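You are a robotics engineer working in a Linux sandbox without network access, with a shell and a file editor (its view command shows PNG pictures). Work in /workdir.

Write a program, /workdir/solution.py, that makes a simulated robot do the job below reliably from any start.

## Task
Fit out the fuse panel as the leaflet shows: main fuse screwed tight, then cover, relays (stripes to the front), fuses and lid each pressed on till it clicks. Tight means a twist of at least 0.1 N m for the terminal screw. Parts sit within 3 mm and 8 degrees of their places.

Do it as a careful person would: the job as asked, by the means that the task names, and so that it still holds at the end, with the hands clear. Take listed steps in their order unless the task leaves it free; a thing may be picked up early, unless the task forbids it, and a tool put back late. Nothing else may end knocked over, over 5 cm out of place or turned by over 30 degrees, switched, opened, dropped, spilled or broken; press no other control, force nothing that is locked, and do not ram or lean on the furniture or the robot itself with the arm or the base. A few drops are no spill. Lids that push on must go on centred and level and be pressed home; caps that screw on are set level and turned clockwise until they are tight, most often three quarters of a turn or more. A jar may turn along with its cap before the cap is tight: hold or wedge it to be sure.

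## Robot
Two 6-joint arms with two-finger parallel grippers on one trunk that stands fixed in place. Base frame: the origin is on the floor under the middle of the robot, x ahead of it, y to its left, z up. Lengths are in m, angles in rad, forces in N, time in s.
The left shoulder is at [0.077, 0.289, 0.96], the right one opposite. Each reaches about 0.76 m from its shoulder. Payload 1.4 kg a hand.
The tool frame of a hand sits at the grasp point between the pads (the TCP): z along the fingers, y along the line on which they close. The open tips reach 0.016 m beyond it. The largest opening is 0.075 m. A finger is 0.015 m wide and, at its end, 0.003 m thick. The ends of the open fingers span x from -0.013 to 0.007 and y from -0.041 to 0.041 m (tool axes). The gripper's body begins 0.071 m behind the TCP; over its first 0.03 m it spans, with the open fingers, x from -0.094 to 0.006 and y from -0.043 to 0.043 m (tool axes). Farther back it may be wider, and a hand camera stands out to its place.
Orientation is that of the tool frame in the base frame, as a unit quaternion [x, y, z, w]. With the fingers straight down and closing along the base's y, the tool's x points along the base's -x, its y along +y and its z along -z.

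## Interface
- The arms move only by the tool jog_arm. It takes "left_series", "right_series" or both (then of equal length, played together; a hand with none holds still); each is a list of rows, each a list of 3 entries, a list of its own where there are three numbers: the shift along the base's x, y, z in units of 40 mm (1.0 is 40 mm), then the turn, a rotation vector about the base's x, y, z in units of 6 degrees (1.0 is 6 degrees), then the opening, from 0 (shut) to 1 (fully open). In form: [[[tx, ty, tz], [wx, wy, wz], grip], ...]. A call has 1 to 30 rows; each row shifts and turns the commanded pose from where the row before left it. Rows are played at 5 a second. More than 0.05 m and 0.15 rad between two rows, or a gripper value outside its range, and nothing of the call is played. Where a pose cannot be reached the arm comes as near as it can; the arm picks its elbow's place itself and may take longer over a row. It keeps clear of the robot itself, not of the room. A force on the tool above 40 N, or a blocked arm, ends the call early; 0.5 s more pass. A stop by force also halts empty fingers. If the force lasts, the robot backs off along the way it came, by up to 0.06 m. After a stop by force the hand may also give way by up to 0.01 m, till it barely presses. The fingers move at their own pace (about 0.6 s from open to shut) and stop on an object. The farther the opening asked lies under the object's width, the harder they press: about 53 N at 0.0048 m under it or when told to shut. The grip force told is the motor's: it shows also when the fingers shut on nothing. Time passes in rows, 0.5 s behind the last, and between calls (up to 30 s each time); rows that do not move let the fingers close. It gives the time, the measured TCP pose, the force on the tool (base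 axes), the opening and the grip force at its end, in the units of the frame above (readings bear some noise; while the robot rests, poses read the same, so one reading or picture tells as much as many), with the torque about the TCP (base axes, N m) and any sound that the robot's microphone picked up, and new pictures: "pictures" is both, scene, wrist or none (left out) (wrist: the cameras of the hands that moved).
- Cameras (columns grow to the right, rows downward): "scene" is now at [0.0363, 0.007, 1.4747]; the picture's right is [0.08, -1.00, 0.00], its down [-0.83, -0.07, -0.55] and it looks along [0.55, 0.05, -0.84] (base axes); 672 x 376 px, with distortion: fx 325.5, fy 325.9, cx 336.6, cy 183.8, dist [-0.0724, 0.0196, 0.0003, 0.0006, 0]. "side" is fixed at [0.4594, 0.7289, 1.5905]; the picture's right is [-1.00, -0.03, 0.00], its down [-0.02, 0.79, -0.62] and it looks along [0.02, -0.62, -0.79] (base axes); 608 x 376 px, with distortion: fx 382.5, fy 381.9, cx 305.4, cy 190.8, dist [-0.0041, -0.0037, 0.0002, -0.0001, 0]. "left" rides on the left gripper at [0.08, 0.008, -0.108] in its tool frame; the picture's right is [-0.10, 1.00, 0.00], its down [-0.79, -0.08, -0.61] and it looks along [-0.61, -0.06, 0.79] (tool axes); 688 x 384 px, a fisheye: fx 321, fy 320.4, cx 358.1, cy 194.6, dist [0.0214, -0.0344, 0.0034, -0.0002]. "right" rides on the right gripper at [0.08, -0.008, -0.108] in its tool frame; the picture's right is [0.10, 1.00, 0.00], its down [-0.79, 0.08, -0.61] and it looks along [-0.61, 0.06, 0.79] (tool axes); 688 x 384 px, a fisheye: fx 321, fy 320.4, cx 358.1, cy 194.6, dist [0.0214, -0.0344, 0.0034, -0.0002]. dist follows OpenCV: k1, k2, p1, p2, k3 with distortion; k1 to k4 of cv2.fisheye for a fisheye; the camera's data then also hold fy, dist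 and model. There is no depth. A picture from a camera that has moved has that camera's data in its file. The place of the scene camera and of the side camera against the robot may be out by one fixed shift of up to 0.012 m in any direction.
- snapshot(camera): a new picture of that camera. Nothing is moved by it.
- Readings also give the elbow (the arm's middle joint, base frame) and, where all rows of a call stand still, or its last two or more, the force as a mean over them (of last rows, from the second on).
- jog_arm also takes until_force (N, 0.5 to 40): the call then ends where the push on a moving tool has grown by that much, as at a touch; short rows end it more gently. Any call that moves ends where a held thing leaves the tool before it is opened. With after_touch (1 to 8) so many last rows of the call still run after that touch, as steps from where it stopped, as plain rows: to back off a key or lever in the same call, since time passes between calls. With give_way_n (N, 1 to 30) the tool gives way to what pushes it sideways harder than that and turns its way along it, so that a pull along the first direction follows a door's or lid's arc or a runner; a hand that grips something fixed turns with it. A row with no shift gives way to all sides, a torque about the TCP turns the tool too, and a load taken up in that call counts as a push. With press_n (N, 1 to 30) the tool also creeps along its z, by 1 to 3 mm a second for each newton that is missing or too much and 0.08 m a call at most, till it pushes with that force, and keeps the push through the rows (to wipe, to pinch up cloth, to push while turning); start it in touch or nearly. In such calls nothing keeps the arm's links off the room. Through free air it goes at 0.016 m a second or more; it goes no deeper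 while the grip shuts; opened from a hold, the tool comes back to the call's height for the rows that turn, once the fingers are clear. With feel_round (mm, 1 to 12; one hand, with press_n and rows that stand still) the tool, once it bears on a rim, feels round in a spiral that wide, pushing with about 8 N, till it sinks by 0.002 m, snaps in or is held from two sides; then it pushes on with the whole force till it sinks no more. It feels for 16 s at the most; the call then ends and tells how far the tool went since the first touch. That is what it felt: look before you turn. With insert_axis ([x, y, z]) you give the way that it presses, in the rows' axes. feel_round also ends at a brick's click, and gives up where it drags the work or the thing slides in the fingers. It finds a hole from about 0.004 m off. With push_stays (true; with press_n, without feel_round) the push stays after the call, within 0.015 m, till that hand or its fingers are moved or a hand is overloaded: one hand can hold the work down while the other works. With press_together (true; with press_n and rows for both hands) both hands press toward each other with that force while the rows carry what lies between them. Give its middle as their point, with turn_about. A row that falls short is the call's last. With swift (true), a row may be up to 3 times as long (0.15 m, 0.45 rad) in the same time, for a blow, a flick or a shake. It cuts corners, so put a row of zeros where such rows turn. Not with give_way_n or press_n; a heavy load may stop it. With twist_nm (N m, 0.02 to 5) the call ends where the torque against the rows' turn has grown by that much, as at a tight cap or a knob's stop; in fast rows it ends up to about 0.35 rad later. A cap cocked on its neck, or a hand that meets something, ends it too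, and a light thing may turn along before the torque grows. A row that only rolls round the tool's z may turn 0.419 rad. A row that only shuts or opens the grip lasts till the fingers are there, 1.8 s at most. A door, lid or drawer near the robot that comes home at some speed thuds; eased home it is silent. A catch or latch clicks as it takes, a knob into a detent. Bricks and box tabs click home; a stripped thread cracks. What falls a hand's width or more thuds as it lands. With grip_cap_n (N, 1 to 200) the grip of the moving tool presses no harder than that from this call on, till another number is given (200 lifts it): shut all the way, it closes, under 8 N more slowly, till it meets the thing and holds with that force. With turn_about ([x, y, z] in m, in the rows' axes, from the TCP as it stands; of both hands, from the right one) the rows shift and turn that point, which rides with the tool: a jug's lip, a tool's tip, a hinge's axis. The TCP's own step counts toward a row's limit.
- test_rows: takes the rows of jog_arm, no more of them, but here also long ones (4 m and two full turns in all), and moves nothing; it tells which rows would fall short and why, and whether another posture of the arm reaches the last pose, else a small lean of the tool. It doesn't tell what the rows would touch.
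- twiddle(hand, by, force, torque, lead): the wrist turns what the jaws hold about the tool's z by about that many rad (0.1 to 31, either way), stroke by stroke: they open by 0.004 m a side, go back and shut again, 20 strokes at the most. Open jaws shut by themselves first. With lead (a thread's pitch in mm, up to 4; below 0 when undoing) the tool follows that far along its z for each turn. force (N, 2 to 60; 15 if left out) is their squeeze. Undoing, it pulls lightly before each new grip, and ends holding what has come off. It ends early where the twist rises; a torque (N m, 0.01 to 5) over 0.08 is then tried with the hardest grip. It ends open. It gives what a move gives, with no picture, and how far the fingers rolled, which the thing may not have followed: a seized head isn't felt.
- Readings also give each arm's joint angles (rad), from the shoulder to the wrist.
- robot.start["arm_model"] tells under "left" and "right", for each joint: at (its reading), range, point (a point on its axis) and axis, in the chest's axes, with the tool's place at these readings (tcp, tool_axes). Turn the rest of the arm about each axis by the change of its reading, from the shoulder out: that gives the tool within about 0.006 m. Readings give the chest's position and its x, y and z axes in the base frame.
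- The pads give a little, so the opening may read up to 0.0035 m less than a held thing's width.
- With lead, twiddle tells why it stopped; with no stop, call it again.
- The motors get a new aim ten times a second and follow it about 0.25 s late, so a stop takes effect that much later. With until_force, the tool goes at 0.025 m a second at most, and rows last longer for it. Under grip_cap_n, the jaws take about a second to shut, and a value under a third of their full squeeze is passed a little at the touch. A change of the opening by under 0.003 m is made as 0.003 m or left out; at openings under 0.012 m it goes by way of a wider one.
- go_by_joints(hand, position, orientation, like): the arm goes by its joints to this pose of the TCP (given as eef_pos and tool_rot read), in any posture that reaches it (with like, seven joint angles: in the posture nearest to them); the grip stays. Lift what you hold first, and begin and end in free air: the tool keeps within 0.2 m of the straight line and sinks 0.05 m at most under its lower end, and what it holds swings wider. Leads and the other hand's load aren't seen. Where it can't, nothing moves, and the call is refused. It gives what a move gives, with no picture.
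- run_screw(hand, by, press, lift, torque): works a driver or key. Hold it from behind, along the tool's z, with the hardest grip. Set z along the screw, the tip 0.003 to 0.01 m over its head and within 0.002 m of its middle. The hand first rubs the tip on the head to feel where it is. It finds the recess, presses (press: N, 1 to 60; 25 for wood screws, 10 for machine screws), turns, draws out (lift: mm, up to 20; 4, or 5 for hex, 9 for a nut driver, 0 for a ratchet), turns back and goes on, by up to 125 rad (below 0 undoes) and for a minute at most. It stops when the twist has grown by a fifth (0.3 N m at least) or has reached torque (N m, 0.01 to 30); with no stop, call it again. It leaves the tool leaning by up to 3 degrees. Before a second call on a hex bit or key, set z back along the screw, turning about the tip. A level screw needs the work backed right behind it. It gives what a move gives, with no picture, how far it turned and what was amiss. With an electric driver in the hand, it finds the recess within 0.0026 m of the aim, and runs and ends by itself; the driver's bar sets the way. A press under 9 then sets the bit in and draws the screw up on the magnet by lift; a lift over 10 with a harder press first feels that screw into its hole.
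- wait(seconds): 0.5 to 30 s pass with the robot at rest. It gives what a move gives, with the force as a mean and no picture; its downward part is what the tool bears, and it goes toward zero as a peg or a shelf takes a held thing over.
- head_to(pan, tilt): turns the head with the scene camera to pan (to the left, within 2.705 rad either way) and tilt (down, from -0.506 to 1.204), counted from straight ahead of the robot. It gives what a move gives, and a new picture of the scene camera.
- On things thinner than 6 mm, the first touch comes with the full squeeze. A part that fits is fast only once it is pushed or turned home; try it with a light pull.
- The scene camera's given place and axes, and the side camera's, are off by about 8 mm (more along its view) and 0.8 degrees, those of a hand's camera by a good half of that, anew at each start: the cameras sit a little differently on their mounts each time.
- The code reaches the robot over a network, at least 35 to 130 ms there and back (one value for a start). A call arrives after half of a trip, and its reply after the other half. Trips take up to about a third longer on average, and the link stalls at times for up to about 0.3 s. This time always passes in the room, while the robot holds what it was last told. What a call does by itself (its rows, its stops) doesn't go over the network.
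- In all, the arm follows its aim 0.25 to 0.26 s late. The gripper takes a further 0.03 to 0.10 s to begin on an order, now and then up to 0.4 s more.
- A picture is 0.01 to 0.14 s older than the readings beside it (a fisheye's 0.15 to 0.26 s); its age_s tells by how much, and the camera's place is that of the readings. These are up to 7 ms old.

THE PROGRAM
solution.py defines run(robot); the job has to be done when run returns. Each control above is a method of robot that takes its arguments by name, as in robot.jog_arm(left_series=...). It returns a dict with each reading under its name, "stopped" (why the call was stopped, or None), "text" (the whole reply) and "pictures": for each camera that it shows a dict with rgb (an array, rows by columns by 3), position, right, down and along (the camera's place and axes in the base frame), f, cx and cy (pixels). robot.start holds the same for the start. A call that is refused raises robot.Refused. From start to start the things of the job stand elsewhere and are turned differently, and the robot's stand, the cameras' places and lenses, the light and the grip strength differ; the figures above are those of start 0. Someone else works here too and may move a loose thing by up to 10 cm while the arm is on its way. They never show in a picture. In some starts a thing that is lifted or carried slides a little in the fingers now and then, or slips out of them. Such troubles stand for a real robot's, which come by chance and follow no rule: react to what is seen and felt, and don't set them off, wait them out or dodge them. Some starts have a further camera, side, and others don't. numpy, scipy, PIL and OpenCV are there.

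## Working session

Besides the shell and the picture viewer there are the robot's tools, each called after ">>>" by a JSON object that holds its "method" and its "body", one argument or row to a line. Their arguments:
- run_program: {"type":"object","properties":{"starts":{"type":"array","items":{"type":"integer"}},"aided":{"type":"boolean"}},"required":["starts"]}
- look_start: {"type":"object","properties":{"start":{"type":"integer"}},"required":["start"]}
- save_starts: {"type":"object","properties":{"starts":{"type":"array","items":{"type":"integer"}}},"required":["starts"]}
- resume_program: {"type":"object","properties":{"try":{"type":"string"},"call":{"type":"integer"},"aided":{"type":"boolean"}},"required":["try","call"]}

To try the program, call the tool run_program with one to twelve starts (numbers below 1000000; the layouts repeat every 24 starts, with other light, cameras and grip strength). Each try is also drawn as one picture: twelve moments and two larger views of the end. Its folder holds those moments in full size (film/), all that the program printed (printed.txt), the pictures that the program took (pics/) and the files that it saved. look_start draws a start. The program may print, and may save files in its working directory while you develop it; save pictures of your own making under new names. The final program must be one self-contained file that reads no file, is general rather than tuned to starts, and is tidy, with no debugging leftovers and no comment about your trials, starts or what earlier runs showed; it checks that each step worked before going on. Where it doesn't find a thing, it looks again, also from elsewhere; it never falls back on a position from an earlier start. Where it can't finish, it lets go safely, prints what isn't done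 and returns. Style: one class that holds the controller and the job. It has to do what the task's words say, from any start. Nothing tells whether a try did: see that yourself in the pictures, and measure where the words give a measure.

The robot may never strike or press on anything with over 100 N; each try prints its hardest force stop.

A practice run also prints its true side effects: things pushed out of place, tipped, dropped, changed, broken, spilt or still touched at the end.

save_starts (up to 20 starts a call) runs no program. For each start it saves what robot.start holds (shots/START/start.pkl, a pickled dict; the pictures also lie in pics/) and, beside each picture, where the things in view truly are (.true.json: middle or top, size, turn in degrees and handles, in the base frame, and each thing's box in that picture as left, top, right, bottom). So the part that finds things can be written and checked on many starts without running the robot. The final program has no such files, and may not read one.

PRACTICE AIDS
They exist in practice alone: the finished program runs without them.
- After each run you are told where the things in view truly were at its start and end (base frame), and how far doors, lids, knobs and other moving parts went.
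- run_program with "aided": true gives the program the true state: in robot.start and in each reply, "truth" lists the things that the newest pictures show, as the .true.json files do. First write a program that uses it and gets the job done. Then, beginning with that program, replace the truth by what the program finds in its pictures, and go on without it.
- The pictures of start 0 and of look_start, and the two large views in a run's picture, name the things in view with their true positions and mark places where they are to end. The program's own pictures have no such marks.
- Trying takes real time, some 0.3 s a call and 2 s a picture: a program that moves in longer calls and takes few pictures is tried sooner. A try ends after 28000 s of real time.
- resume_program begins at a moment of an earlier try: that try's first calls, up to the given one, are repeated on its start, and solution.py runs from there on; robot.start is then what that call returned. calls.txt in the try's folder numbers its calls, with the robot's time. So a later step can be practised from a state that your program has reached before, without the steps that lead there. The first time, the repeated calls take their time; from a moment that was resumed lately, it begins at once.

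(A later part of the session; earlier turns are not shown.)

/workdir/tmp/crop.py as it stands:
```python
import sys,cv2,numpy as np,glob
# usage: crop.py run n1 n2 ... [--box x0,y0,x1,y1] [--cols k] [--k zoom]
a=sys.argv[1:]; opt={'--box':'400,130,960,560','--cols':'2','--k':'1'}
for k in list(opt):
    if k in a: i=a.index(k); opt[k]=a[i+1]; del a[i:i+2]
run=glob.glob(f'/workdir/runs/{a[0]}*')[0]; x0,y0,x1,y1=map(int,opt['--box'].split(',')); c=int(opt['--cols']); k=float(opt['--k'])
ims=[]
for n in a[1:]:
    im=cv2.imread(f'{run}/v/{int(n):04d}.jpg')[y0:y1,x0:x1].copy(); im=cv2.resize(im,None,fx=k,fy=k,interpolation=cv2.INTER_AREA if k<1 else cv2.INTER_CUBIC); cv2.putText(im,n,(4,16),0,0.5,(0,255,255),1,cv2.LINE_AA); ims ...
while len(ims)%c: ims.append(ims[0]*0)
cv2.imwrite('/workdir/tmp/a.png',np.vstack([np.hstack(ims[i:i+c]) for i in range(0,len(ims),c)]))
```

```bash
cd /workdir; cat dev/core.py | sed -n 1,330p
```

```text
import contextlib
import itertools
from functools import partial
from types import SimpleNamespace

import cv2
import numpy as np
from scipy.optimize import linear_sum_assignment
from scipy.spatial import ConvexHull
from scipy.spatial.transform import Rotation

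MM = 1e-3
DEG = np.pi / 180
TABLE = 0.740
SIDE = {"right": 1, "left": -1}


# ---------------------------------------------------------------- rigid motions
def turn(vector):
    return cv2.Rodrigues(np.asarray(vector, float))[0]


def frame(position=(0, 0, 0), rotation=None):
    pose = np.eye(4)
    pose[:3, 3] = position
    if rotation is not None:
        pose[:3, :3] = rotation
    return pose


def flat(x=0.0, y=0.0, z=0.0, yaw=0.0):
    return frame((x, y, z), turn((0, 0, yaw)))


def inverse(pose):
    return frame(-pose[:3, :3].T @ pose[:3, 3], pose[:3, :3].T)


def carry(pose, points):
    return np.asarray(points, float) @ pose[:3, :3].T + pose[:3, 3]


def yaw_of(pose):
    return np.arctan2(pose[1, 0] - pose[0, 1], pose[0, 0] + pose[1, 1])


def wrap(angle, period=2 * np.pi):
    return (angle + period / 2) % period - period / 2


def nudged(pose, step):
    """The pose shifted by step[:3] and turned about its own origin by step[3:], in base axes."""
    return frame(pose[:3, 3] + step[:3], turn(step[3:]) @ pose[:3, :3])


def gap(start, end):
    """The step that nudges start into end."""
    rotation = Rotation.from_matrix(end[:3, :3] @ start[:3, :3].T).as_rotvec()
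    return np.r_[end[:3, 3] - start[:3, 3], rotation]


def lever(origin, point):
    """Turns a nudge about origin into the same motion as a nudge about point."""
    matrix = np.eye(6)
    matrix[:3, 3:] = np.cross(np.eye(3), point - origin).T
    return matrix


def spread(shift, angle, axes=np.eye(3)):
    """The covariance of a nudge, from its sizes in mm and degrees along the given axes."""
    both = np.kron(np.eye(2), axes)
    return both @ np.diag(np.r_[np.ones(3) * shift * MM, np.ones(3) * angle * DEG] ** 2) @ both.T


def raised(pose, height):
    return flat(z=height) @ pose


def backed(tool, distance):
    """A tool pose drawn back upward, square to the line on which the fingers close."""
    up = np.array([0, 0, 1]) - tool[2, 1] * tool[:3, 1]
    return frame(distance * up / np.linalg.norm(up)) @ tool


CUBE_TURNS = np.array([frame(rotation=rotation) for rotation in Rotation.create_group("O").as_matrix().round()])


def rest_for(up):
    """How a box lies on one of its faces so that its direction up is nearest to upward."""
    return max(CUBE_TURNS, key=lambda rest: rest[2, :3] @ up + 1e-3 * np.trace(rest))


def leaning(position, yaw=0.0, tilt=0.0):
    """A tool pose with a level closing line whose fingers lean by tilt toward the heading yaw."""
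    return frame(position, turn((0, 0, yaw)) @ turn((0, np.pi - tilt, 0)))


# ---------------------------------------------------------------- the arm
UPPER_ARM, FOREARM, FOREARM_BEND, LEAST_BEND, WRIST = 0.264, 0.25224, 0.2402, 0.27, 0.0739
SHOULDER_OUT, TCP_IN_WRIST = 0.02, np.array([0.0442, 0.0, 0.1664])
JOINT_LOW = np.array([-2.5, -1.5, 0.42, -1.45, 0.1, -2.0])
JOINT_HIGH = np.array([2.9, 2.0, 3.0, 1.45, 3.04, 2.0])
STIFFNESS = np.array([300.0, 330.0, 300.0, 22.0, 18.0, 18.0])


def arm_base(hand):
    return np.array([0.06, -0.3 * SIDE[hand], 0.96])


def arm_chain(hand, q):
    """The tool pose, and a point and the axis of each of the six joints."""
    side = SIDE[hand]
    swing = turn((0, 0, side * q[0]))
    pitches = np.array([q[1], q[1] + q[2] - FOREARM_BEND, q[1] + q[2] + q[3]])
    links = np.c_[np.sin(pitches), np.zeros(3), np.cos(pitches)] * [[UPPER_ARM], [FOREARM], [WRIST]]
    points = np.cumsum(np.vstack([(0, 0, 0), (SHOULDER_OUT, 0, 0), links, (0, 0, 0)]), axis=0)
    points = points @ swing.T + arm_base(hand)
    wrist = swing @ turn((0, pitches[2], 0))
    tool = wrist @ turn((side * (q[4] - np.pi / 2), 0, 0)) @ turn((0, 0, side * q[5]))
    axes = np.array([(0, 0, side), *[swing[:, 1]] * 3, side * wrist[:, 0], side * tool[:, 2]])
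    return frame(points[5] + tool @ TCP_IN_WRIST, tool), points, axes


def arm_joints(hand, pose):
    """The joint angles for a tool pose. Beyond the arm's reach the elbow's angle falls under its limit."""
    side = SIDE[hand]
    wrist = pose[:3, 3] - pose[:3, :3] @ TCP_IN_WRIST - arm_base(hand)
    swing = np.arctan2(wrist[1], wrist[0])
    tool = turn((0, 0, -swing)) @ pose[:3, :3]
    pitch = np.arctan2(tool[0, 2], tool[2, 2]) % (2 * np.pi)
    out = np.hypot(wrist[0], wrist[1]) - SHOULDER_OUT - WRIST * np.sin(pitch)
    up = wrist[2] - WRIST * np.cos(pitch)
    cosine = (out ** 2 + up ** 2 - UPPER_ARM ** 2 - FOREARM ** 2) / (2 * UPPER_ARM * FOREARM)
    bend = np.arccos(np.clip(cosine, -1, 1)) - max(cosine - 1, 0)
    shoulder = np.arctan2(out, up) - np.arctan2(FOREARM * np.sin(bend), UPPER_ARM + FOREARM * np.cos(bend))
    elbow = bend + FOREARM_BEND
    return np.array([side * swing, shoulder, elbow, pitch - shoulder - elbow,
                     np.pi / 2 - side * np.arcsin(np.clip(tool[1, 2], -1, 1)),
                     side * np.arctan2(tool[1, 0], tool[1, 1])])


def joint_margin(hand, pose):
    """How far, in rad, the joint that is nearest to its limit is from it; each 5 mm of reach to spare count as 0.1 rad."""
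    q = arm_joints(hand, pose)
    bend = q[2] - FOREARM_BEND
    spare = UPPER_ARM * FOREARM / (UPPER_ARM + FOREARM) * (np.cos(LEAST_BEND) - np.cos(max(bend, 0)) + min(bend, 0))
    return min((q - JOINT_LOW).min(), (JOINT_HIGH - q).min(), 20 * spare)


def pushing(hand, read, point, force):
    """The aim at which the soft arm, held at the pose read, pushes on point (in the tool's axes) with force."""
    q = arm_joints(hand, read)
    pose, points, axes = arm_chain(hand, q)
    torques = (axes * np.cross(carry(pose, point) - points, force)).sum(1)
    return arm_chain(hand, q + torques / STIFFNESS)[0] @ inverse(pose) @ read


def gravity_torques(pose, points, axes):
    centres = np.array([(points[1] + points[2]) / 2, (points[2] + points[3]) / 2, (points[3] + points[4]) / 2,
                        points[4], points[5] + 0.07 * pose[:3, 2]])
    masses = np.triu(np.tile([1.4, 1.0, 0.45, 0.4, 0.7], (6, 1)), -1)
    levers = masses @ centres - masses.sum(1)[:, None] * points
    return 9.81 * (levers[:, 0] * axes[:, 1] - levers[:, 1] * axes[:, 0])


# What may be amiss between an arm's readings and its true pose: the shift and turn of its foot,
# the zero of each joint, and the sag of each joint per N m.
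ARM_DOUBT = np.r_[[15 * MM] * 3, 0.3 * DEG, 0.3 * DEG, 1.0 * DEG,
                  np.array([1.0, 1.0, 1.0, 2.5, 2.0, 1.5]) * DEG, 1e-6, 0.001, 0.002, 0.008, 0.02, 1e-6]
ARM_GUESS = np.r_[np.zeros(12), 0, 0.0005, 0.0005, 0.008, 0.02, 0]


def true_tool(hand, read, errors):
    q = arm_joints(hand, read)
    pose, points, axes = arm_chain(hand, q)
    bent = arm_chain(hand, q + errors[6:12] + errors[12:18] * gravity_torques(pose, points, axes))[0]
    foot = frame(arm_base(hand))
    return nudged(foot, errors[:6]) @ inverse(foot) @ bent @ inverse(pose) @ read


# ---------------------------------------------------------------- cameras
def make_view(picture):
    axes = np.array([picture["right"], picture["down"], picture["along"]], float).T
    left, _, right = np.linalg.svd(axes)
    return SimpleNamespace(rgb=picture["rgb"].astype(np.float32), pose=frame(picture["position"], left @ right),
                           focal=np.array([picture["f"], picture["fy"]]), dist=np.array(picture["dist"], float),
                           centre=np.array([picture["cx"], picture["cy"]]), fisheye=picture["model"] == "fisheye",
                           blockers=[], shade=np.zeros(picture["rgb"].shape[:2], np.float32))


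def project(view, points):
    local = (points - view.pose[:3, 3]) @ view.pose[:3, :3]
    k = view.dist
    radius = np.hypot(local[..., 0], local[..., 1]) + 1e-12
    if view.fisheye:
        angle = np.minimum(np.arctan2(radius, local[..., 2]), 1.5)
        square = angle ** 2
        scale = angle * (1 + square * (k[0] + square * (k[1] + square * (k[2] + square * k[3])))) / radius
    else:
        tangent = np.minimum(radius / np.maximum(local[..., 2], 1e-6), 2.0)
        square = tangent ** 2
        scale = tangent * (1 + square * (k[0] + square * (k[1] + square * k[4]))) / radius
    return local[..., :2] * scale[..., None] * view.focal + view.centre


def shade(view, points):
    """Marks what the hull of points covers in the picture as not to be searched."""
    middles = (points[:, None] + points[None]).reshape(-1, 3) / 2
    cv2.fillConvexPoly(view.shade, cv2.convexHull(np.round(project(view, middles)).astype(np.int32)), 1.0)


def cast(view, points, level):
    """The outline, in mm, that points cast from the camera on a level plane."""
    rays = points - view.pose[:3, 3]
    return cv2.convexHull(np.float32((points - rays * (points[:, 2:] - level) / rays[:, 2:])[:, :2] / MM))


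def middle_of(outline):
    moments = cv2.moments(outline)
    return np.array([moments["m10"], moments["m01"]]) / moments["m00"] * MM


def overlap(first, second):
    shared = cv2.intersectConvexConvex(first, second)[0]
    return shared / (cv2.contourArea(first) + cv2.contourArea(second) - shared)


def in_picture(view, pixels, border=4):
    size = np.array(view.rgb.shape[1::-1])
    inside = np.all((pixels > border) & (pixels < size - 1 - border), axis=-1)
    if view.fisheye:
        inside &= np.linalg.norm((pixels - view.centre) / view.focal, axis=-1) < 0.98
    return inside


def sample(image, pixels):
    pixels = pixels.astype(np.float32)
    return cv2.remap(image, pixels[..., 0], pixels[..., 1], cv2.INTER_LINEAR, borderMode=cv2.BORDER_REPLICATE)


# ---------------------------------------------------------------- models made of boxes
def box(x, y, z):
    """Corner to corner, from ranges in mm; a single number is a width about zero."""
    return np.array([(-v / 2, v / 2) if np.isscalar(v) else v for v in (x, y, z)], float).T * MM


def table_grid(middle, span, cell):
    return np.stack(np.meshgrid(*(middle[k] + np.arange(-span[k], span[k], cell) for k in (0, 1)), TABLE), axis=-1)[:, :, 0]


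def lattice(corners, count=2):
    return np.array(np.meshgrid(*np.linspace(*corners, count).T)).reshape(3, -1).T


def solid(pose, corners):
    """A box as the planes [normal, offset] that bound it."""
    normals = np.vstack([-pose[:3, :3].T, pose[:3, :3].T])
    return np.c_[normals, np.r_[-corners[0], corners[1]] + normals @ pose[:3, 3]]


def hidden(eye, points, solids, slack=0.6 * MM):
    """Which points lie behind one of the convex solids, seen from eye."""
    rays = points - eye
    end = 1 - slack / np.linalg.norm(rays, axis=1)
    covered = np.zeros(len(points), bool)
    for planes in solids:
        speed = rays @ planes[:, :3].T
        when = (planes[:, 3] - planes[:, :3] @ eye) / np.where(np.abs(speed) < 1e-12, 1e-12, speed)
        enter = np.where(speed < 0, when, 0).max(1)
        leave = np.where(speed >= 0, when, np.inf).min(1)
        covered |= (enter < leave) & (enter < end)
    return covered


def line_marks(start, end, inward=(0, 0, 0), step=2 * MM, trim=0.8 * MM):
    """Rows of [point, tangent, direction to the darker side or zeros] along an edge."""
    length = np.linalg.norm(end - start)
    tangent = (end - start) / length
    count = int(np.clip((length - 2 * trim) / step, 1, 24))
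    along = trim + (np.arange(count) + 0.5) / count * (length - 2 * trim)
    return np.c_[start + along[:, None] * tangent, np.tile(np.r_[tangent, inward], (count, 1))]


def box_marks(corners, foot=True):
    marks = []
    for axis in range(3):
        for first in (0, 1):
            for second in (0, 1):
                start = corners[0].copy()
                start[(axis + 1) % 3] = corners[first, (axis + 1) % 3]
                start[(axis + 2) % 3] = corners[second, (axis + 2) % 3]
                end = start.copy()
                end[axis] = corners[1, axis]
                if foot or end[2] > corners[0, 2]:
                    marks.append(line_marks(start, end))
    return np.vstack(marks)


def patch_marks(corners, dark=1):
    """The rim of a level rectangle that is darker (or, with -1, lighter) than what is round it."""
    (x0, y0, _), (x1, y1, z) = corners
    rim = np.array([(x0, y0, z), (x1, y0, z), (x1, y1, z), (x0, y1, z)])
    inward = dark * np.array([(0, 1, 0), (-1, 0, 0), (0, -1, 0), (1, 0, 0)])
    return np.vstack([line_marks(rim[i], rim[(i + 1) % 4], inward[i], trim=0.5 * MM) for i in range(4)])


def ring_marks(x, y, z, radius, dark=1, count=12):
    angles = np.arange(count) * 2 * np.pi / count
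    out = np.c_[np.cos(angles), np.sin(angles), np.zeros(count)]
    return np.c_[(np.array([x, y, z]) + radius * out) * MM, np.cross((0, 0, 1), out), -dark * out]


def painted(colour, corners, counts=(4, 2, 2), weight=1.0, inset=1.2 * MM):
    """Spots (colour, point, weight) spread through a box."""
    inset = np.minimum(inset, (corners[1] - corners[0]) / 2)
    lines = [np.linspace(high, low, n) for low, high, n in zip(corners[0] + inset, corners[1] - inset, counts)]
    points = np.stack(np.meshgrid(*lines), axis=-1).reshape(-1, 3)
    return [(colour, point, weight / len(points)) for point in points]


ROUND = 90


def round_marks(profile, power, oblong=1.0):
    """Marks all over a body whose section is a rounded rectangle; profile holds rows of height and width in mm."""
    heights = np.arange(profile[0][0], profile[-1][0], 1.5)
    angles = np.arange(ROUND) * 2 * np.pi / ROUND
    section = np.c_[np.cos(angles), np.sin(angles)]
    section *= (oblong, 1) / np.linalg.norm(section, power, axis=1)[:, None]
    across = np.interp(heights, *np.transpose(profile))[:, None, None] / 2 * section
```

```bash
cd /workdir; sed -n 330,600p dev/core.py; python tmp/crop.py 070_start77 209 211 224 244 --box 0,0,1376,768 --k 0.6; grep -n "locate panel\|TROUBLE\|pick" runs/070_start77/dbg.txt | sed -n '/\[209\]/,$p' | head -60 | cut -c1-200
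```

```text
    across = np.interp(heights, *np.transpose(profile))[:, None, None] / 2 * section
    points = np.dstack([across, np.repeat(heights[:, None], len(angles), 1)]) * MM
    up, around = np.gradient(points, axis=0), np.roll(points, -1, 1) - np.roll(points, 1, 1)
    return np.dstack([points, *(v / np.linalg.norm(v, axis=2)[..., None] for v in (up, np.cross(up, around), around))])


def model(boxes=(), marks=(), plain=(), spots=(), shell=(), contour=np.zeros((0, 9))):
    """Boxes whose edges show, further marks, boxes that only hide things, spots of colour,
    boxes that only fill space, and marks that show only where they lie on the outline."""
    rows = [box_marks(corners) for corners in boxes] + list(marks)
    return SimpleNamespace(marks=np.vstack(rows + [np.zeros((0, 9))]), contour=contour, spots=list(spots),
                           boxes=[(np.eye(4), corners) for corners in (*boxes, *plain)],
                           bulk=[(np.eye(4), corners) for corners in (*boxes, *plain, *shell)])


def joined(*placed):
    """One model from (pose, model) pairs."""
    whole = model(spots=[(colour, carry(pose, point), weight) for pose, part in placed for colour, point, weight in part.spots])
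    for pose, part in placed:
        for key in ("marks", "contour"):
            rows = (getattr(part, key).reshape(-1, 3) @ pose[:3, :3].T).reshape(-1, 9) + np.r_[pose[:3, 3], np.zeros(6)]
            setattr(whole, key, np.vstack([getattr(whole, key), rows]))
        for key in ("boxes", "bulk"):
            getattr(whole, key).extend((pose @ inner, corners) for inner, corners in getattr(part, key))
    return whole


def solids_of(part, pose, shrink=0.0):
    return [solid(pose @ inner, corners + [[shrink], [-shrink]]) for inner, corners in part.boxes]


def visible_marks(view, part, pose, blockers=()):
    rings = part.contour.reshape(-1, ROUND, 9)
    facing = ((rings[..., :3] - carry(inverse(pose), view.pose[:3, 3])) * rings[..., 6:]).sum(2) > 0
    marks = np.vstack([part.marks, rings[facing != np.roll(facing, 1, 1)] * np.repeat([1, 1, 0], 3)])
    points = carry(pose, marks[:, :3])
    shown = in_picture(view, project(view, points))
    solids = solids_of(part, pose, 0.1 * MM) + list(view.blockers) + list(blockers)
    shown[shown] = ~hidden(view.pose[:3, 3], points[shown], solids)
    return marks[shown]


def edge_profiles(view, marks, pose, reach):
    """Across each mark: how plainly it should show, its normal in the picture, and how much like an edge each half pixel is."""
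    points = carry(pose, marks[:, :3])
    pixels = project(view, points)
    along = project(view, points + 1e-4 * marks[:, 3:6] @ pose[:3, :3].T) - pixels
    along /= np.linalg.norm(along, axis=1)[:, None] + 1e-12
    normals = along[:, ::-1] * [1, -1]
    darker = ((project(view, points + MM * marks[:, 6:] @ pose[:3, :3].T) - pixels) * normals).sum(1)
    offsets = np.arange(-2 * reach - 2, 2 * reach + 3) / 2
    line = pixels[:, None] + offsets[:, None] * normals[:, None]
    colours = sum(sample(view.rgb, line + shift * along[:, None]) for shift in (-1.2, 0, 1.2)) / 3
    change = (colours[:, 4:] - colours[:, :-4]) / (0.5 * (colours[:, 4:] + colours[:, :-4]).mean(2)[..., None] + 25)
    strength = np.where(darker[:, None] == 0, np.sqrt((change ** 2).mean(2)),
                        np.maximum(-np.sign(darker)[:, None] * change.mean(2), 0))
    return np.where(darker == 0, 1, np.minimum(darker ** 2, 1)), normals, offsets[2:-2], strength


def pixel_slopes(view, marks, pose, normals):
    """How each mark moves along its normal with each of the six components of a nudge."""
    points = carry(pose, marks[:, :3])
    pixels = project(view, points)
    slopes = np.stack([((project(view, points + 1e-5 * axis) - pixels) * normals).sum(1) / 1e-5
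                       for axis in np.eye(3)], axis=1)
    return np.c_[slopes, np.cross(points - pose[:3, 3], slopes)]


NARROW, WIDE = (5, 4, 3, 2, 2), (12, 9, 6, 4, 3, 2, 2)


def fit_edges(view, part, prior, doubt, blockers=(), start=None, reaches=NARROW):
    """The pose near prior (doubt: its 6 x 6 covariance) at which the model's edges lie on the picture's."""
    pose = prior if start is None else start
    stiffness = np.linalg.inv(doubt)
    result = SimpleNamespace(pose=pose, match=0.0, count=0, information=np.zeros((6, 6)))
    for reach in reaches:
        marks = visible_marks(view, part, pose, blockers)
        if len(marks) < 6:
            return result
        plain, normals, offsets, strength = edge_profiles(view, marks, pose, reach)
        peaks = (strength[:, 1:-1] >= strength[:, :-2]) & (strength[:, 1:-1] > strength[:, 2:])
        liking = peaks * np.sqrt(strength[:, 1:-1]) * np.exp(-0.5 * (offsets[1:-1] / (0.8 * reach)) ** 2)
        best, rows = liking.argmax(1) + 1, np.arange(len(marks))
        before, top, after = (strength[rows, best + k] for k in (-1, 0, 1))
        found = offsets[best] + 0.25 * (before - after) / np.minimum(before - 2 * top + after, -1e-9)
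        trust = peaks.any(1) * np.clip((top - 0.03) / 0.12, 0, 1)
        slopes = pixel_slopes(view, marks, pose, normals)
        step, off_prior = np.zeros(6), gap(pose, prior)
        for width in (reach, reach / 2, reach / 4, reach / 4):
            weights = trust / (1 + ((found - slopes @ step) / width) ** 2) ** 2
            information = slopes.T @ (slopes * weights[:, None])
            step = np.linalg.solve(information + stiffness, slopes.T @ (weights * found) + stiffness @ off_prior)
        pose = nudged(pose, step)
        agree = (trust > 0.15) & (np.abs(found - slopes @ step) < 0.8)
        result = SimpleNamespace(pose=pose, match=agree @ plain / (plain.sum() + 1e-9), count=int(agree.sum()), information=information)
    return result


def merit(fit):
    return fit.count * fit.match


def levelled(pose, height):
    return flat(*pose[:2, 3], height, yaw_of(pose))


# Edges that run side by side can hold a fit a few millimetres off; these hops shake it free.
HOPS = 2 * [flat(x * MM, y * MM, 0, yaw * DEG) for x, y, yaw in ((5, 0, 0), (-5, 0, 0), (0, 5, 0), (0, -5, 0), (0, 0, 7), (0, 0, -7))]


# ---------------------------------------------------------------- finding things by colour
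# Hue and its width in degrees, then the ranges of saturation and brightness, all against the table's colour.
COLOURS = {
    "red": (31, 13, 0.35, 9, 0.15, 9), "orange": (57, 11, 0.45, 9, 0.2, 9), "yellow": (80, 12, 0.25, 9, 0.2, 9),
    "green": (148, 35, 0.2, 9, 0.1, 9), "blue": (-102, 20, 0.25, 9, 0.15, 9), "purple": (-52, 28, 0.18, 9, 0.15, 9),
    "brown": (42, 20, 0.09, 0.7, 0.1, 0.85), "wood": (59, 22, 0.08, 0.42, 0.45, 9),
    "white": (-105, 60, 0.035, 0.22, 0.9, 9), "grey": (-105, 35, 0.07, 0.28, 0.75, 9),
    "slate": (-105, 45, 0.05, 0.3, 0.12, 0.72), "dark": (0, 1e4, -1, 0.45, 0.01, 0.66),
    "pale": (-105, 60, 0.025, 0.28, 0.6, 9), "black": (0, 1e4, -1, 0.45, 0.01, 0.36), "cocoa": (42, 12, 0.12, 0.5, 0.1, 1.1),
    "tint": (-120, 80, 0.008, 0.075, 0.6, 1.15), "table": (0, 1e4, -1, 0.04, 0.75, 1.35),
}


def table_colour(view):
    pixels = project(view, table_grid((0.6, 0), (0.3, 0.55), 0.01))
    colours = sample(view.rgb, pixels)[in_picture(view, pixels)] + 1
    green, blue = colours[:, 1] / colours[:, 0], colours[:, 2] / colours[:, 0]
    beige = (colours[:, 0] > 70) & (green > 0.83) & (green < 1.06) & (blue / green > 0.72) & (blue / green < 0.93)
    return np.median(colours[beige], axis=0) if beige.sum() > 20 else np.array([165.0, 152.0, 127.0])


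def likeness(view, colour, rgb=None):
    """How well, from 0 to 1, each pixel of the picture (or each of the given colours) has the named colour."""
    ratio = ((view.rgb if rgb is None else rgb) + 2) / table_colour(view).astype(np.float32)
    red, green, blue = np.moveaxis(ratio, -1, 0) / ratio.sum(-1)
    across, up = 1.5 * (red - green), 0.866 * (red + green - 2 * blue)
    hue, width, low, high, dim, bright = COLOURS[colour]
    strength, light = np.hypot(across, up), ratio.max(-1)
    inside = np.minimum.reduce([(strength - low) / (0.4 * abs(low)), (high - strength) / (0.4 * high),
                                (light - dim) / (0.3 * dim), (bright - light) / (0.3 * bright)])
    return np.clip(inside + 0.5, 0, 1) * np.exp(-(wrap(np.arctan2(up, across) / DEG - hue, 360) / width) ** 4)


def search(view, part, around, span, yaws, cell):
    """The level pose within span of around at which the part's spots meet their colours best, and how well."""
    radius = int(max(np.hypot(*point[:2]) for _, point, _ in part.spots) / cell) + 1
    steps = (np.ones(2) * span / cell).astype(int)
    xs, ys = (around[k, 3] + cell * np.arange(-n - radius, n + radius + 1) for k, n in enumerate(steps))
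    spots = [(colour, round(point[2] + around[2, 3], 3), point, weight) for colour, point, weight in part.spots]
    images = {colour: likeness(view, colour).astype(np.float32) for colour in {spot[0] for spot in spots}}
    maps = {}
    for height in {spot[1] for spot in spots}:
        grid = np.stack(np.meshgrid(xs, ys, height, indexing="ij"), axis=-1)[:, :, 0]
        pixels = project(view, grid)
        seen = in_picture(view, pixels) & (sample(view.shade, pixels) < 0.5)
        for colour in {spot[0] for spot in spots if spot[1] == height}:
            maps[colour, height] = np.where(seen, sample(images[colour], pixels), np.float32(0.3))
    best, pose = -1.0, around
    for yaw in yaws:
        score, rotation = np.zeros(2 * steps + 1, np.float32), turn((0, 0, yaw))
        for colour, height, point, weight in spots:
            i, j = radius + np.round(rotation[:2] @ point / cell).astype(int)
            score += np.float32(weight) * maps[colour, height][i:i + score.shape[0], j:j + score.shape[1]]
        score = cv2.GaussianBlur(score, (0, 0), 0.8)
        if score.max() > best:
            i, j = np.unravel_index(score.argmax(), score.shape)
            best, pose = score.max(), flat(xs[radius + i], ys[radius + j], around[2, 3], yaw)
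    return pose, best / sum(spot[3] for spot in spots)


# ---------------------------------------------------------------- the hand
FULL_OPENING = 75 * MM
FINGER_PROFILE = [(16, -6, 2.7), (-11, -33, 7.4), (-45, -67, 21.5), (-60, -82, 25.0)]  # z, far x, thickness


def finger_corners(opening, side, levels):
    return np.array([(x, side * (opening / MM / 2 + y), z) for z, far, thick in levels
                     for x in (6, far) for y in (0, thick)]) * MM


def finger_model(opening):
    """The outline of the fingers as the hand's camera sees it."""
    marks = []
    for side in (1, -1):
        tip, knee, shoulder, inner, heel, back = (
            np.array([x, side * (opening / MM / 2 + y), z]) * MM for x, y, z in
            ((6, 2.64, 16), (6, 7.35, -10.95), (6, 21.5, -45), (6, 0, 16), (-6, 0, 16), (-46, 1.75, -30)))
        marks += [line_marks(tip, knee, (0, -side, 0), 1.5 * MM, 1.5 * MM),
                  line_marks(knee, shoulder, (0, -side, 0), trim=1.5 * MM),
                  line_marks(heel, back, (0, side, 0), trim=2 * MM),
                  line_marks(inner, heel, (0, side, 0), 1.5 * MM, 1.5 * MM),
                  line_marks(inner, tip, (0, 0, -1), 0.6 * MM, 0.5 * MM)]
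    return model(marks=marks)


def hand_hulls(opening):
    """The corners of the convex pieces that make up the fingers and the gripper's body."""
    fingers = [finger_corners(opening, side, FINGER_PROFILE[k:k + 2]) for side in (1, -1) for k in range(3)]
    return fingers + [np.array([(x, y, z) for x in (-94, 10) for y in (-62, 62) for z in (-101, -57)]) * MM]


def hull_solid(points, grown=0.0):
    planes = np.unique(ConvexHull(points).equations.round(6), axis=0)
    return np.c_[planes[:, :3], grown - planes[:, 3]]


def hand_points(opening, load=None):
    """Points all over the fingers, the gripper, the wrist, the camera and any load, and the room that each of them wants."""
    points = []
    for z in (17.3, 15, 12, 9, 6, 2, -3, -11, -22, -34, -45, -60):
        far, thick = (np.interp(-z, [-row[0] for row in FINGER_PROFILE], [row[k] for row in FINGER_PROFILE]) for k in (1, 2))
        points += [(x, side * (opening / MM / 2 + y), z) for side in (1, -1) for x in np.linspace(far, 6, 6)
                   for y in (0, thick)]
    points += [(x, y, z) for x in np.linspace(-94, 10, 5) for y in np.linspace(-62, 62, 6) for z in (-60, -100)]
    points += [(-44 + 46 * np.cos(a), 46 * np.sin(a), z) for a in np.arange(8) * np.pi / 4 for z in (-135, -170, -205)]
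    points += [(x, y, z) for x, z in ((102, -122), (94, -111), (86, -100), (68, -112), (88, -134)) for y in (-18, 0, 18)]
    points += [(x, 0, -120) for x in (20, 35, 50, 65)]
    points = np.array(points) * MM
    extra = carry(load.at, box_points(load.model)) if load else np.zeros((0, 3))
    return np.vstack([points, extra]), np.r_[np.clip((-points[:, 2] - 10 * MM) * 0.08, 0, 7 * MM), np.zeros(len(extra))]


def box_points(part):
    return np.array([carry(inner, point) for inner, corners in part.bulk
                     for _, point, _ in painted(None, corners, np.ceil((corners[1] - corners[0]) / 0.02).astype(int) + 1, inset=0)])


def distances(points, boxes):
    """How far each point is from the table and the nearest of the (pose, corners) boxes; below zero inside."""
    poses, corners = (np.array(column) for column in zip(*boxes))
    local = np.einsum("bpi,bij->bpj", points - poses[:, None, :3, 3], poses[:, :3, :3])
    outside = np.maximum(corners[:, None, 0] - local, local - corners[:, None, 1])
    away = np.linalg.norm(np.maximum(outside, 0), axis=2) + np.minimum(outside.max(2), 0)
    return np.minimum(away.min(0), points[:, 2] - TABLE)


def least_heights(points, room, boxes):
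    """How high each point has to be to keep its room over the table and over the (pose, corners) boxes."""
    heights = np.zeros(points.shape[:-1]) + TABLE + room
    for pose, corners in boxes:
        into = inverse(levelled(pose, 0))
        hull, local = carry(into @ pose, lattice(corners)), carry(into, points)
        spare = room ** 2 - sum((local[..., k] - local[..., k].clip(hull[:, k].min(), hull[:, k].max())) ** 2 for k in (0, 1))
        heights = np.maximum(heights, (spare > 0) * (hull[:, 2].max() + np.sqrt(np.abs(spare))))
    return heights


def straight(start, end, step=0.03, angle=0.12):
    change = gap(start, end)
    count = int(max(np.linalg.norm(change[:3]) / step, np.linalg.norm(change[3:]) / angle)) + 1
    return [nudged(start, change * k / count) for k in range(1, count + 1)]


def within_limits(hand, pose):
    return np.clip(arm_joints(hand, pose), JOINT_LOW + 0.03, JOINT_HIGH - 0.03)


def between(hand, start, end, count):
    """The poses from start to end at which all joints have turned by so many even steps."""
    return [arm_chain(hand, q)[0] for q in np.linspace(within_limits(hand, start), within_limits(hand, end), count + 1)]


def swept(hand, start, end):
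    """The poses, a row apart, on the way along which all joints turn evenly."""
    for count in range(1, 200):
        poses = between(hand, start, end, count)
        steps = np.array([gap(a, b) for a, b in zip(poses, poses[1:])])
        if np.linalg.norm(steps[:, :3], axis=1).max() < 0.036 and np.linalg.norm(steps[:, 3:], axis=1).max() < 0.125:
            return poses[1:]
655:[209] locate panel 0.33 53 [ 0.10 -0.09 -0.01] [ 0.10 -0.08  0.09]
657:[210] locate panel 0.33 54 [ 0.14 -0.13  0.01] [ 0.10 -0.07  0.09]
659:[211] locate panel 0.31 50 [ 0.12 -0.18  0.11] [ 0.21 -0.04  0.08]
661:[211] TROUBLE a blue relay the panel does not show where it should 
678:[218] pick relay 01 right tilt 60.00 heading -16.77 margin 0.49
688:[224] locate panel 0.37 57 [-0.87 -0.11 -0.40] [0.08 0.06 0.16]
690:[225] locate panel 0.35 55 [-0.02 -0.15  0.34] [ 0.14 -0.06  0.17]
692:[226] locate panel 0.32 51 [ 0.02 -0.10  0.35] [ 0.13 -0.08  0.15]
694:[226] TROUBLE a blue relay the panel does not show where it should 
725:[238] pick relay 01 right tilt 60.00 heading -17.69 margin 0.48
735:[244] locate panel 0.36 59 [-0.14 -0.00  0.36] [ 0.10 -0.05  0.14]
737:[245] locate panel 0.39 61 [-0.21 -0.04  0.37] [ 0.08 -0.05  0.14]
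739:[246] locate panel 0.36 58 [-0.19 -0.07  0.36] [ 0.08 -0.02  0.12]
741:[246] TROUBLE a blue relay the panel does not show where it should 
760:[253] pick relay 01 right tilt 60.00 heading -21.27 margin 0.47
770:[259] locate panel 0.37 59 [-0.06 -0.04  0.19] [ 0.05 -0.03  0.15]
772:[260] locate panel 0.37 70 [-0.35  0.12  0.32] [ 0.11 -0.00  0.10]
774:[261] locate panel 0.41 68 [-0.38  0.05  0.35] [ 0.11 -0.02  0.12]
776:[261] TROUBLE a blue relay the panel does not show where it should 
793:[268] pick relay 01 right tilt 60.00 heading -21.96 margin 0.46
803:[274] locate panel 0.25 39 [0.59 0.08 0.82] [0.13 0.00 0.05]
805:[275] locate panel 0.34 47 [0.66 0.23 0.76] [ 0.14 -0.14  0.06]
807:[276] locate panel 0.32 45 [0.63 0.21 0.75] [ 0.14 -0.13  0.06]
809:[276] TROUBLE a blue relay the panel does not show where it should 
850:[290] pick relay 01 right tilt 60.00 heading -25.32 margin 0.44
860:[296] locate panel 0.36 68 [ 0.31 -0.20  0.14] [ 0.03 -0.03  0.13]
862:[297] locate panel 0.36 55 [ 0.11 -0.07  0.38] [0.02 0.00 0.20]
864:[298] locate panel 0.34 54 [ 0.18 -0.10  0.42] [ 0.02 -0.01  0.20]
866:[298] TROUBLE a blue relay the panel does not show where it should 
891:[307] pick relay 01 right tilt 60.00 heading -28.33 margin 0.44
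901:[313] locate panel 0.33 57 [ 0.11 -0.03  0.52] [ 0.09 -0.06  0.15]
903:[314] locate panel 0.34 54 [ 0.18 -0.02  0.41] [ 0.08 -0.09  0.14]
905:[315] locate panel 0.37 59 [ 0.20 -0.09  0.45] [ 0.08 -0.06  0.13]
907:[315] TROUBLE a blue relay the panel does not show where it should 
```

View /workdir/tmp/a.png

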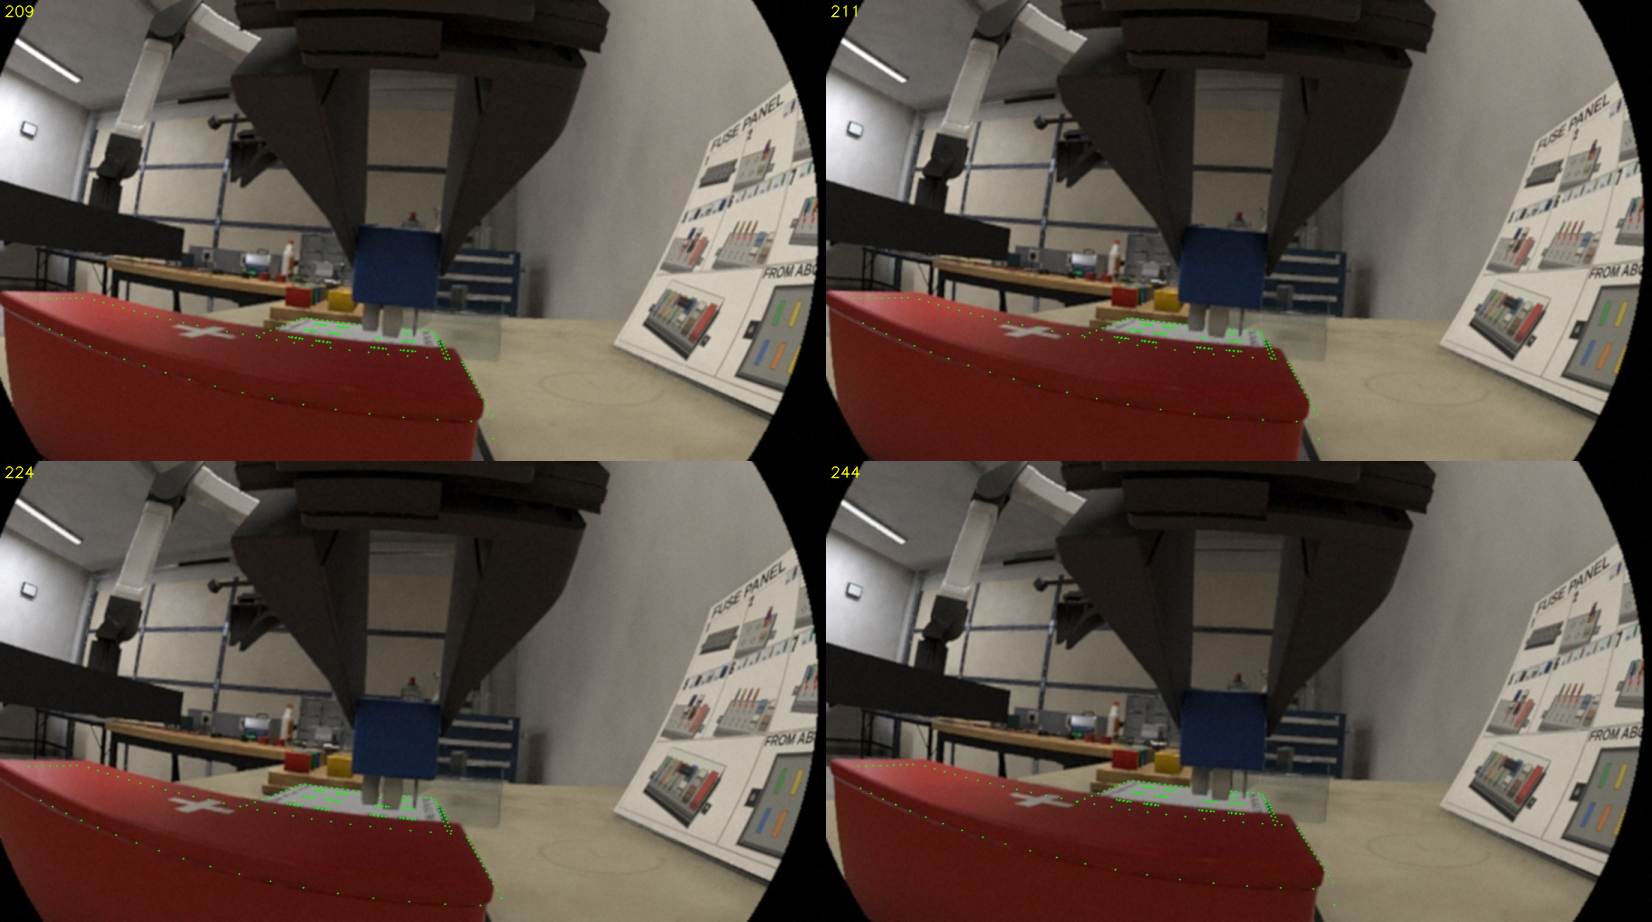

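```bash
cd /workdir/tmp; cat off.py; cat dry.py; grep -h "pick" ../runs/070_start77/dbg.txt | head -12; cat ../dev/models.py
```

```text
import sys,glob; sys.path.insert(0,'/workdir/dev')
from job import *
from hook import *
import types
class X(Debug,Job):
    def note(s,*w):
        if s.verbose: print(*[fmt(x) for x in w])
    def shown(s,*a,**k): pass
def load(run,n,cls=X):
    d=glob.glob(f'/workdir/runs/{run}*')[0]
    hand,now,state=pickle.load(open(f'{d}/v/{n:04d}.pkl','rb'))
    s=cls(types.SimpleNamespace(start=now)); s.restore(state); s.now=now
    s.play=lambda *a,**k: None
    v=super(Debug,s).wrist_view(hand)
    return s,v
from off import *
import sys,time
L=pickle.load(open('layouts.pkl','rb'))
def mean_pose(T,word,z,dyaw=90,off=(0,0)):
    t=[t for t in T if word(t['name'])]
    return t
def setup(n):
    st=pickle.load(open(f'../shots/{n}/start.pkl','rb')); s=X(SimpleNamespace(start=st)); s.verbose=False
    s.errors={h:np.zeros(18) for h in SIDE}; s.learnt=set(SIDE)
    T=L[n]['truth']; at=L[n]['at']
    def one(name): return next((t for t in T if t['name']==name),None)
    fs=np.mean([t['centre'][:2] for t in T if t['name'].endswith(' fuse') and t['name']!='main fuse'],0)-at['fuse rack'][:2,3]
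    rs=np.mean([t['centre'][:2] for t in T if t['name'].endswith('relay')],0)-at['relay rack'][:2,3]
    ms=np.array(one('main fuse')['centre'][:2])-at['tray'][:2,3]
    for k,a in at.items():
        o={'fuse rack':fs,'relay rack':rs,'lid':fs,'screwdriver':rs}.get(k,(fs+rs+ms)/3)
        s.things['stand' if k=='screwdriver' else k].at=flat(*o)@a
    miss=[]
    for name,key in (('cover','terminal cover'),('lid','fuse panel lid'),('stand','stubby screwdriver'),('tray','main fuse')):
        t=one(key)
        if t: s.things[name].at=flat(*t['centre'][:2],TABLE,wrap((t['yaw']+90+(16.7 if name=='stand' else 0))*DEG,np.pi))
    if n==18: s.things['panel'].at=flat(0.51,0.02,PLATE); s.things['leaflet'].at=flat(0.73,0,TABLE); s.things['stand'].at=flat(0.45,-0.38,TABLE)
    if n==21: s.things['panel'].at=flat(0.465,-0.02,PLATE); s.things['leaflet'].at=flat(0.70,0,TABLE)
    if n in (15,21,23): s.things['lid'].at=flat(s.things['panel'].at[0,3]+0.09,s.things['panel'].at[1,3]+0.34,TABLE)
    if n in (14,15): s.things['leaflet'].at=flat(0.235)@s.things['panel'].at@flat(z=-0.03)
    for t in s.things.values(): t.found=True
    return s,miss
def topview(s,hands=(),k=0.55):
    im=np.full((int(700*k),int(1200*k),3),235,np.uint8)
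    def px(P): P=np.atleast_2d(P); return np.round(np.c_[(0.6-P[:,1])*1000*k,(0.95-P[:,0])*1000*k]).astype(np.int32)
    for h in SIDE:
        for r in (0.5,0.6,0.7): cv2.circle(im,tuple(px(arm_base(h))[0].tolist()),int(r*1000*k),(200,200,200),1)
    for pose,c in s.obstacles():
        cv2.polylines(im,[cv2.convexHull(px(carry(pose,np.array(np.meshgrid(*c.T)).reshape(3,-1).T)))],True,(0,0,0),1)
    for T,o,col in hands:
        for p in px(carry(T,hand_points(o)[0])): cv2.circle(im,tuple(p.tolist()),1,col,-1)
    return im
if __name__=='__main__':
  for n in map(int,sys.argv[1:]) if len(sys.argv)>1 else range(24):
    s,miss=setup(n); out=[]; t0=time.time()
    def fetch(name,seats):
        seats=[s.pose('panel')@x for x in seats]; p=s.plan(name,s.pose(name),seats); tag=''
        if not p:
            q=s.plan_stopover(name,seats)
            if q: s.attach(name,q.holder,q.seat); p=s.plan(name,s.pose(name),seats); tag=f'*[{q.tilt/DEG:.0f},{q.skew/DEG:.0f},m{q.margin:.2f},{q.seat[0,3]:.2f},{q.seat[1,3]:.2f}]'
        out.append(f'{name[0]}{tag}{p.hand[0].upper()}{p.tilt/DEG:.0f}'+(f'(m{mm:.2f})' if (mm:=min(p.margin,s.reachable(p.hand,p.seat@p.hold)))<0.16 else '') if p else f'!!{name}({len(list(s.grasps(name,s.pose(name))))})')
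        s.attach(name,'panel',p.seat if p else seats[0]); s.things[name].fast=True
    s.click_in=fetch
    fetch("main fuse", [flat(0, -113 * MM, 14.3 * MM, yaw) for yaw in (0, np.pi)])
    for k,post in enumerate(POSTS): fetch(f'screw {k}',[raised(post, THREAD) @ flat(yaw=yaw * DEG) for yaw in range(0, 360, 15)])
    s.things['stand'].found=True
    s.pick=lambda name,p: out.append(f'D{p.hand[0].upper()}{p.tilt/DEG:.0f}:'+'/'.join(f'{np.ptp(s.stroke_room(p.hand,inverse(p.grasp),post))/DEG:.0f}' for post in POSTS)) or 1/0
    try: s.fetch_driver()
    except ZeroDivisionError: pass
    except Trouble: out.append('!!driver')
    for k,(label,f) in enumerate(s.steps()):
        if k>=7: f()
    print(n,' '.join(out),miss,f'{time.time()-t0:.0f}s',flush=True)
[12] pick main fuse right tilt 30.00 heading 27.67 margin 0.63
[23] pick screw 0 right tilt 30.00 heading 27.42 margin 0.50
[34] pick screw 1 right tilt 40.00 heading 27.41 margin 0.53
[49] pick driver right tilt 30.00 heading -38.67 margin 0.98
[185] pick cover right tilt 57.00 heading -7.18 margin 0.41
[203] pick relay 01 right tilt 60.00 heading -15.35 margin 0.50
[218] pick relay 01 right tilt 60.00 heading -16.77 margin 0.49
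[238] pick relay 01 right tilt 60.00 heading -17.69 margin 0.48
[253] pick relay 01 right tilt 60.00 heading -21.27 margin 0.47
[268] pick relay 01 right tilt 60.00 heading -21.96 margin 0.46
[290] pick relay 01 right tilt 60.00 heading -25.32 margin 0.44
[307] pick relay 01 right tilt 60.00 heading -28.33 margin 0.44
from core import *


# ---------------------------------------------------------------- the things of the job (sizes in mm)
PLATE = TABLE + 30 * MM
BLADES = [box((x - 3.7, x + 3.7), 0.8, (-12.5, 0)) for x in (8.2, -8.2)]
PINS = [box((x - a, x + a), (y - b, y + b), (-11, 0.5)) for x, y, a, b in ((7.9, 0, 0.4, 3.1), (-8, 0, 3.1, 0.4), (0, 8.4, 3.1, 0.4), (0, -8.4, 3.1, 0.4))]


def panel_model():
    marks = [patch_marks(box((x + dx - 4.1, x + dx + 4.1), (y - 0.9, y + 0.9), 0))
             for y in (112, 81, 50, 19) for x in (24, -24) for dx in (8.2, -8.2)]
    marks += [patch_marks(box((x + dx - a, x + dx + a), (y + dy - b, y + dy + b), 0))
              for y in (-24, -70) for x in (24, -24)
              for dx, dy, a, b in ((7.9, 0, 0.9, 3.3), (-8, 0, 3.3, 0.9), (0, 8.4, 3.3, 0.9), (0, -8.4, 3.3, 0.9))]
    posts = [box(x, (-123.8, -102.1), (0, 14.3)) for x in ((15.9, 36.8), (-36.8, -15.9))]
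    for side in (1, -1):
        rim = np.array([(side * x, y, 17.1) for x, y in ((16, -123.8), (36.9, -123.8), (36.9, -102.1), (16, -102.1))]) * MM
        marks += [line_marks(start, end) for start, end in zip(rim, rim[1:])]
    rims = [box(sorted(side * np.array(x)), y, (14.4, 17)) for side in (1, -1) for x, y in
            (((15.9, 36.8), (-123.8, -121.4)), ((15.9, 36.8), (-104.5, -102.1)), ((34.4, 36.8), (-123.8, -102.1)))]
    spots = painted("grey", box(100, (-98, 132), 0), (4, 9, 1), 2) + painted("dark", box(115, 279, (-9, -9)), (2, 9, 1))
    spots += painted("dark", box(90, 279, (-9, -9)), (4, 2, 1))
    spots += [spot for post in posts for spot in painted("yellow", post, (2, 2, 2), 0.5, 4 * MM)]
    return model([box(117.4, 281.2, (-28.1, -8.4)), *posts], marks + [patch_marks(box(104, 268, 0), -1)],
                 [box(104, 268, (-8.4, 0)), *rims], spots)


def rack_model(length):
    top = box(99.5, length - 10, (12, 25.6))
    return model([box(109.8, length, (2.3, 12)), top],
                 spots=painted("wood", top, (2, 6, 1), 1, 2 * MM) + painted("wood", top, (5, 2, 1), 1, 2 * MM))


def fuse_model(colour):
    return model([box(27.2, 7.6, (0.2, 18.4)), box(28.8, 8.7, (18.4, 21.3))], plain=BLADES,
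                 spots=painted(colour, box(27.2, 7.6, (1, 21.8)), (3, 2, 2), 0.5))


def relay_model(colour):
    body = box(27.5, 27.5, (1.3, 25.5))
    return model([body], [patch_marks(box((-11.8, -7.4), 23.2, (26, 26)))], PINS,
                 painted(colour, box((-6, 13), 26, (26, 26)), (3, 3, 1)))


def main_fuse_model():
    body = box(27.8, 18.6, (-3.8, 10.5))
    return model([body, box((13.9, 34), 16.2, (0, 1)), box((-34, -13.9), 16.2, (0, 1))],
                 [ring_marks(x, 0, 1, 3.3, 0) for x in (25.5, -25.5)], spots=painted("purple", box(27.8, 18.6, (1, 10.5)), (4, 3, 2), 2))


def tray_model():
    board = box((-46.2, 42.8), (-81.2, 28), (2.9, 12.2))
    rests = [box(x, 27.3, (12.2, 19.2)) for x in ((15.9, 24.1), (-24.1, -15.9))]
    return model([board, box((-39.8, 40.7), (-71.8, -44), (12.2, 18.3)), *rests],
                 spots=painted("wood", board, (2, 6, 1), 1, 2 * MM) + painted("wood", board, (5, 2, 1), 1, 2 * MM))


def screw_model():
    return model(plain=[box(9, 9, (0, 4.5)), box(5, 5, (-11.5, 0))])


def cover_model():
    body = box(81, 28.8, (0, 29.3))
    return model([body], spots=painted("red", body, (6, 3, 2)))


def lid_model():
    handle = box(12.3, 69.4, (46.3, 63.9))
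    spots = painted("slate", box(12.3, 69.4, (60, 60)), (2, 6, 1), 2) + painted("tint", box(0, 110, (60, 60)), (1, 2, 1))
    spots += painted("tint", box(90, 240, (46, 46)), (4, 6, 1)) + painted("table", box(170, 330, (25, 25)), (2, 5, 1))
    return model([handle], [box_marks(box(111, 275, (0, 46.3)))], spots=spots, shell=[box(111, 275, (0, 46.3))])


def stand_model():
    return model([box(49.3, 49.3, (-1.6, 38.9))], [ring_marks(0, 0, 40, 4.5, count=16)], spots=painted("dark", box(36, 36, (5, 36)), (3, 3, 2)))


def driver_model():
    handle = round_marks(((43, 23), (45.5, 26.5), (48, 26.5), (51.3, 23.4), (55, 23.9), (59, 26.7), (63.8, 30.1), (68.6, 31.2),
                          (74.4, 31.8), (86.5, 32.2), (89, 30.7), (91.8, 24.6), (94.5, 12)), 2.7, 1.085)
    shaft = round_marks(((1.5, 3.4), (4, 5.9), (40, 5.9)), 2)
    seams = [np.c_[ring[:, :3], ring[:, 9:], np.tile((0, 0, -1), (len(ring), 1))] for ring in (handle[29], shaft[9, ::4])]
    cores = [box(24, 24, (63, 91)), box(30, 13, (66, 89)), box(13, 30, (66, 89)), box(18, 18, (43, 63)), box(4.1, 4.1, (4, 43))]
    return model(marks=seams, plain=cores, shell=[box(32, 32, (43, 95)), box(2, 2, (0, 4))],
                 contour=np.vstack([*handle, *shaft])[:, :9], spots=painted("red", box(16, 16, (92, 92)), (3, 3, 1), 2))


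def leaflet_model():
    sheet = joined((frame(rotation=turn((0, 22 * DEG, 0))), model(plain=[box((0, 60), 440, (0, 340))])))
    sheet.spots = painted("white", box((5, 5), 410, 0), (1, 12, 1)) + painted("table", box((-12, -12), 410, 0), (1, 12, 1))
    sheet.spots += painted("white", box((20, 70), 415, 0), (3, 2, 1), 0.5) + painted("table", box((0, 50), 480, 0), (3, 2, 1), 0.5)
    return sheet


def fallen_model(body, extra, closing, sides, skin=None):
    """For a part that has fallen: the box of its coloured body, further edges that tell its sides apart, the axes along
    which the fingers can shut on it, the axes that point up where a quarter turn in the fingers can right it,
    and points all over the body where it is not a box."""
    size, middle = body[1] - body[0], frame(body.mean(0))
    grasps = [(middle @ side @ frame(rotation=turn((0, pitch * DEG, 0))) @ flat(x, 0, past - 16 * MM), abs(side[:3, 1] @ size), past)
              for side in CUBE_TURNS if abs(side[:3, 1]).argmax() in closing for pitch in np.arange(-45, 45, 2.5)
              for x, past in np.array([(0, 11), (0, 7), (0, 3), (-3, 0), (0, -1.5)]) * MM if past < size.min() / 2]
    return SimpleNamespace(
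        body=body, middle=body.mean(0), skin=lattice(body, 3) if skin is None else skin, extra=extra,
        grasps=[np.array(column) for column in zip(*grasps)],
        twins=[middle @ side @ inverse(middle) for side in CUBE_TURNS if np.allclose(abs(side[:3, :3]) @ size, size, atol=2 * MM)],
        sides=[rest_for(sign * np.eye(3)[axis]) for axis in sides for sign in (1, -1)])


COVER_MARKS = [patch_marks(box(77, 24.8, 0)), *(patch_marks(box(x, y, (29.3, 29.3)), -1) for x, y in ((14, 3.4), (3.4, 14)))]
FALLEN = {
    "fuse": fallen_model(box(28, 8.4, (0, 21.5)), model(BLADES), (0, 1), (1,)),
    "relay": fallen_model(box(27.5, 27.5, (0, 26)), model(PINS), (0, 1), (0, 1)),
    "cover": fallen_model(box(81, 28.8, (0, 29.3)), model(marks=COVER_MARKS), (1, 2), (0,)),
    "main": fallen_model(box(27.8, 18.6, (-3.8, 10.5)), model(), (1,), ()),
    "driver": fallen_model(box(33.4, 32, (43, 94)), model(), (0, 1), (0, 1), driver_model().contour[:35 * ROUND:37, :3]),
}
```

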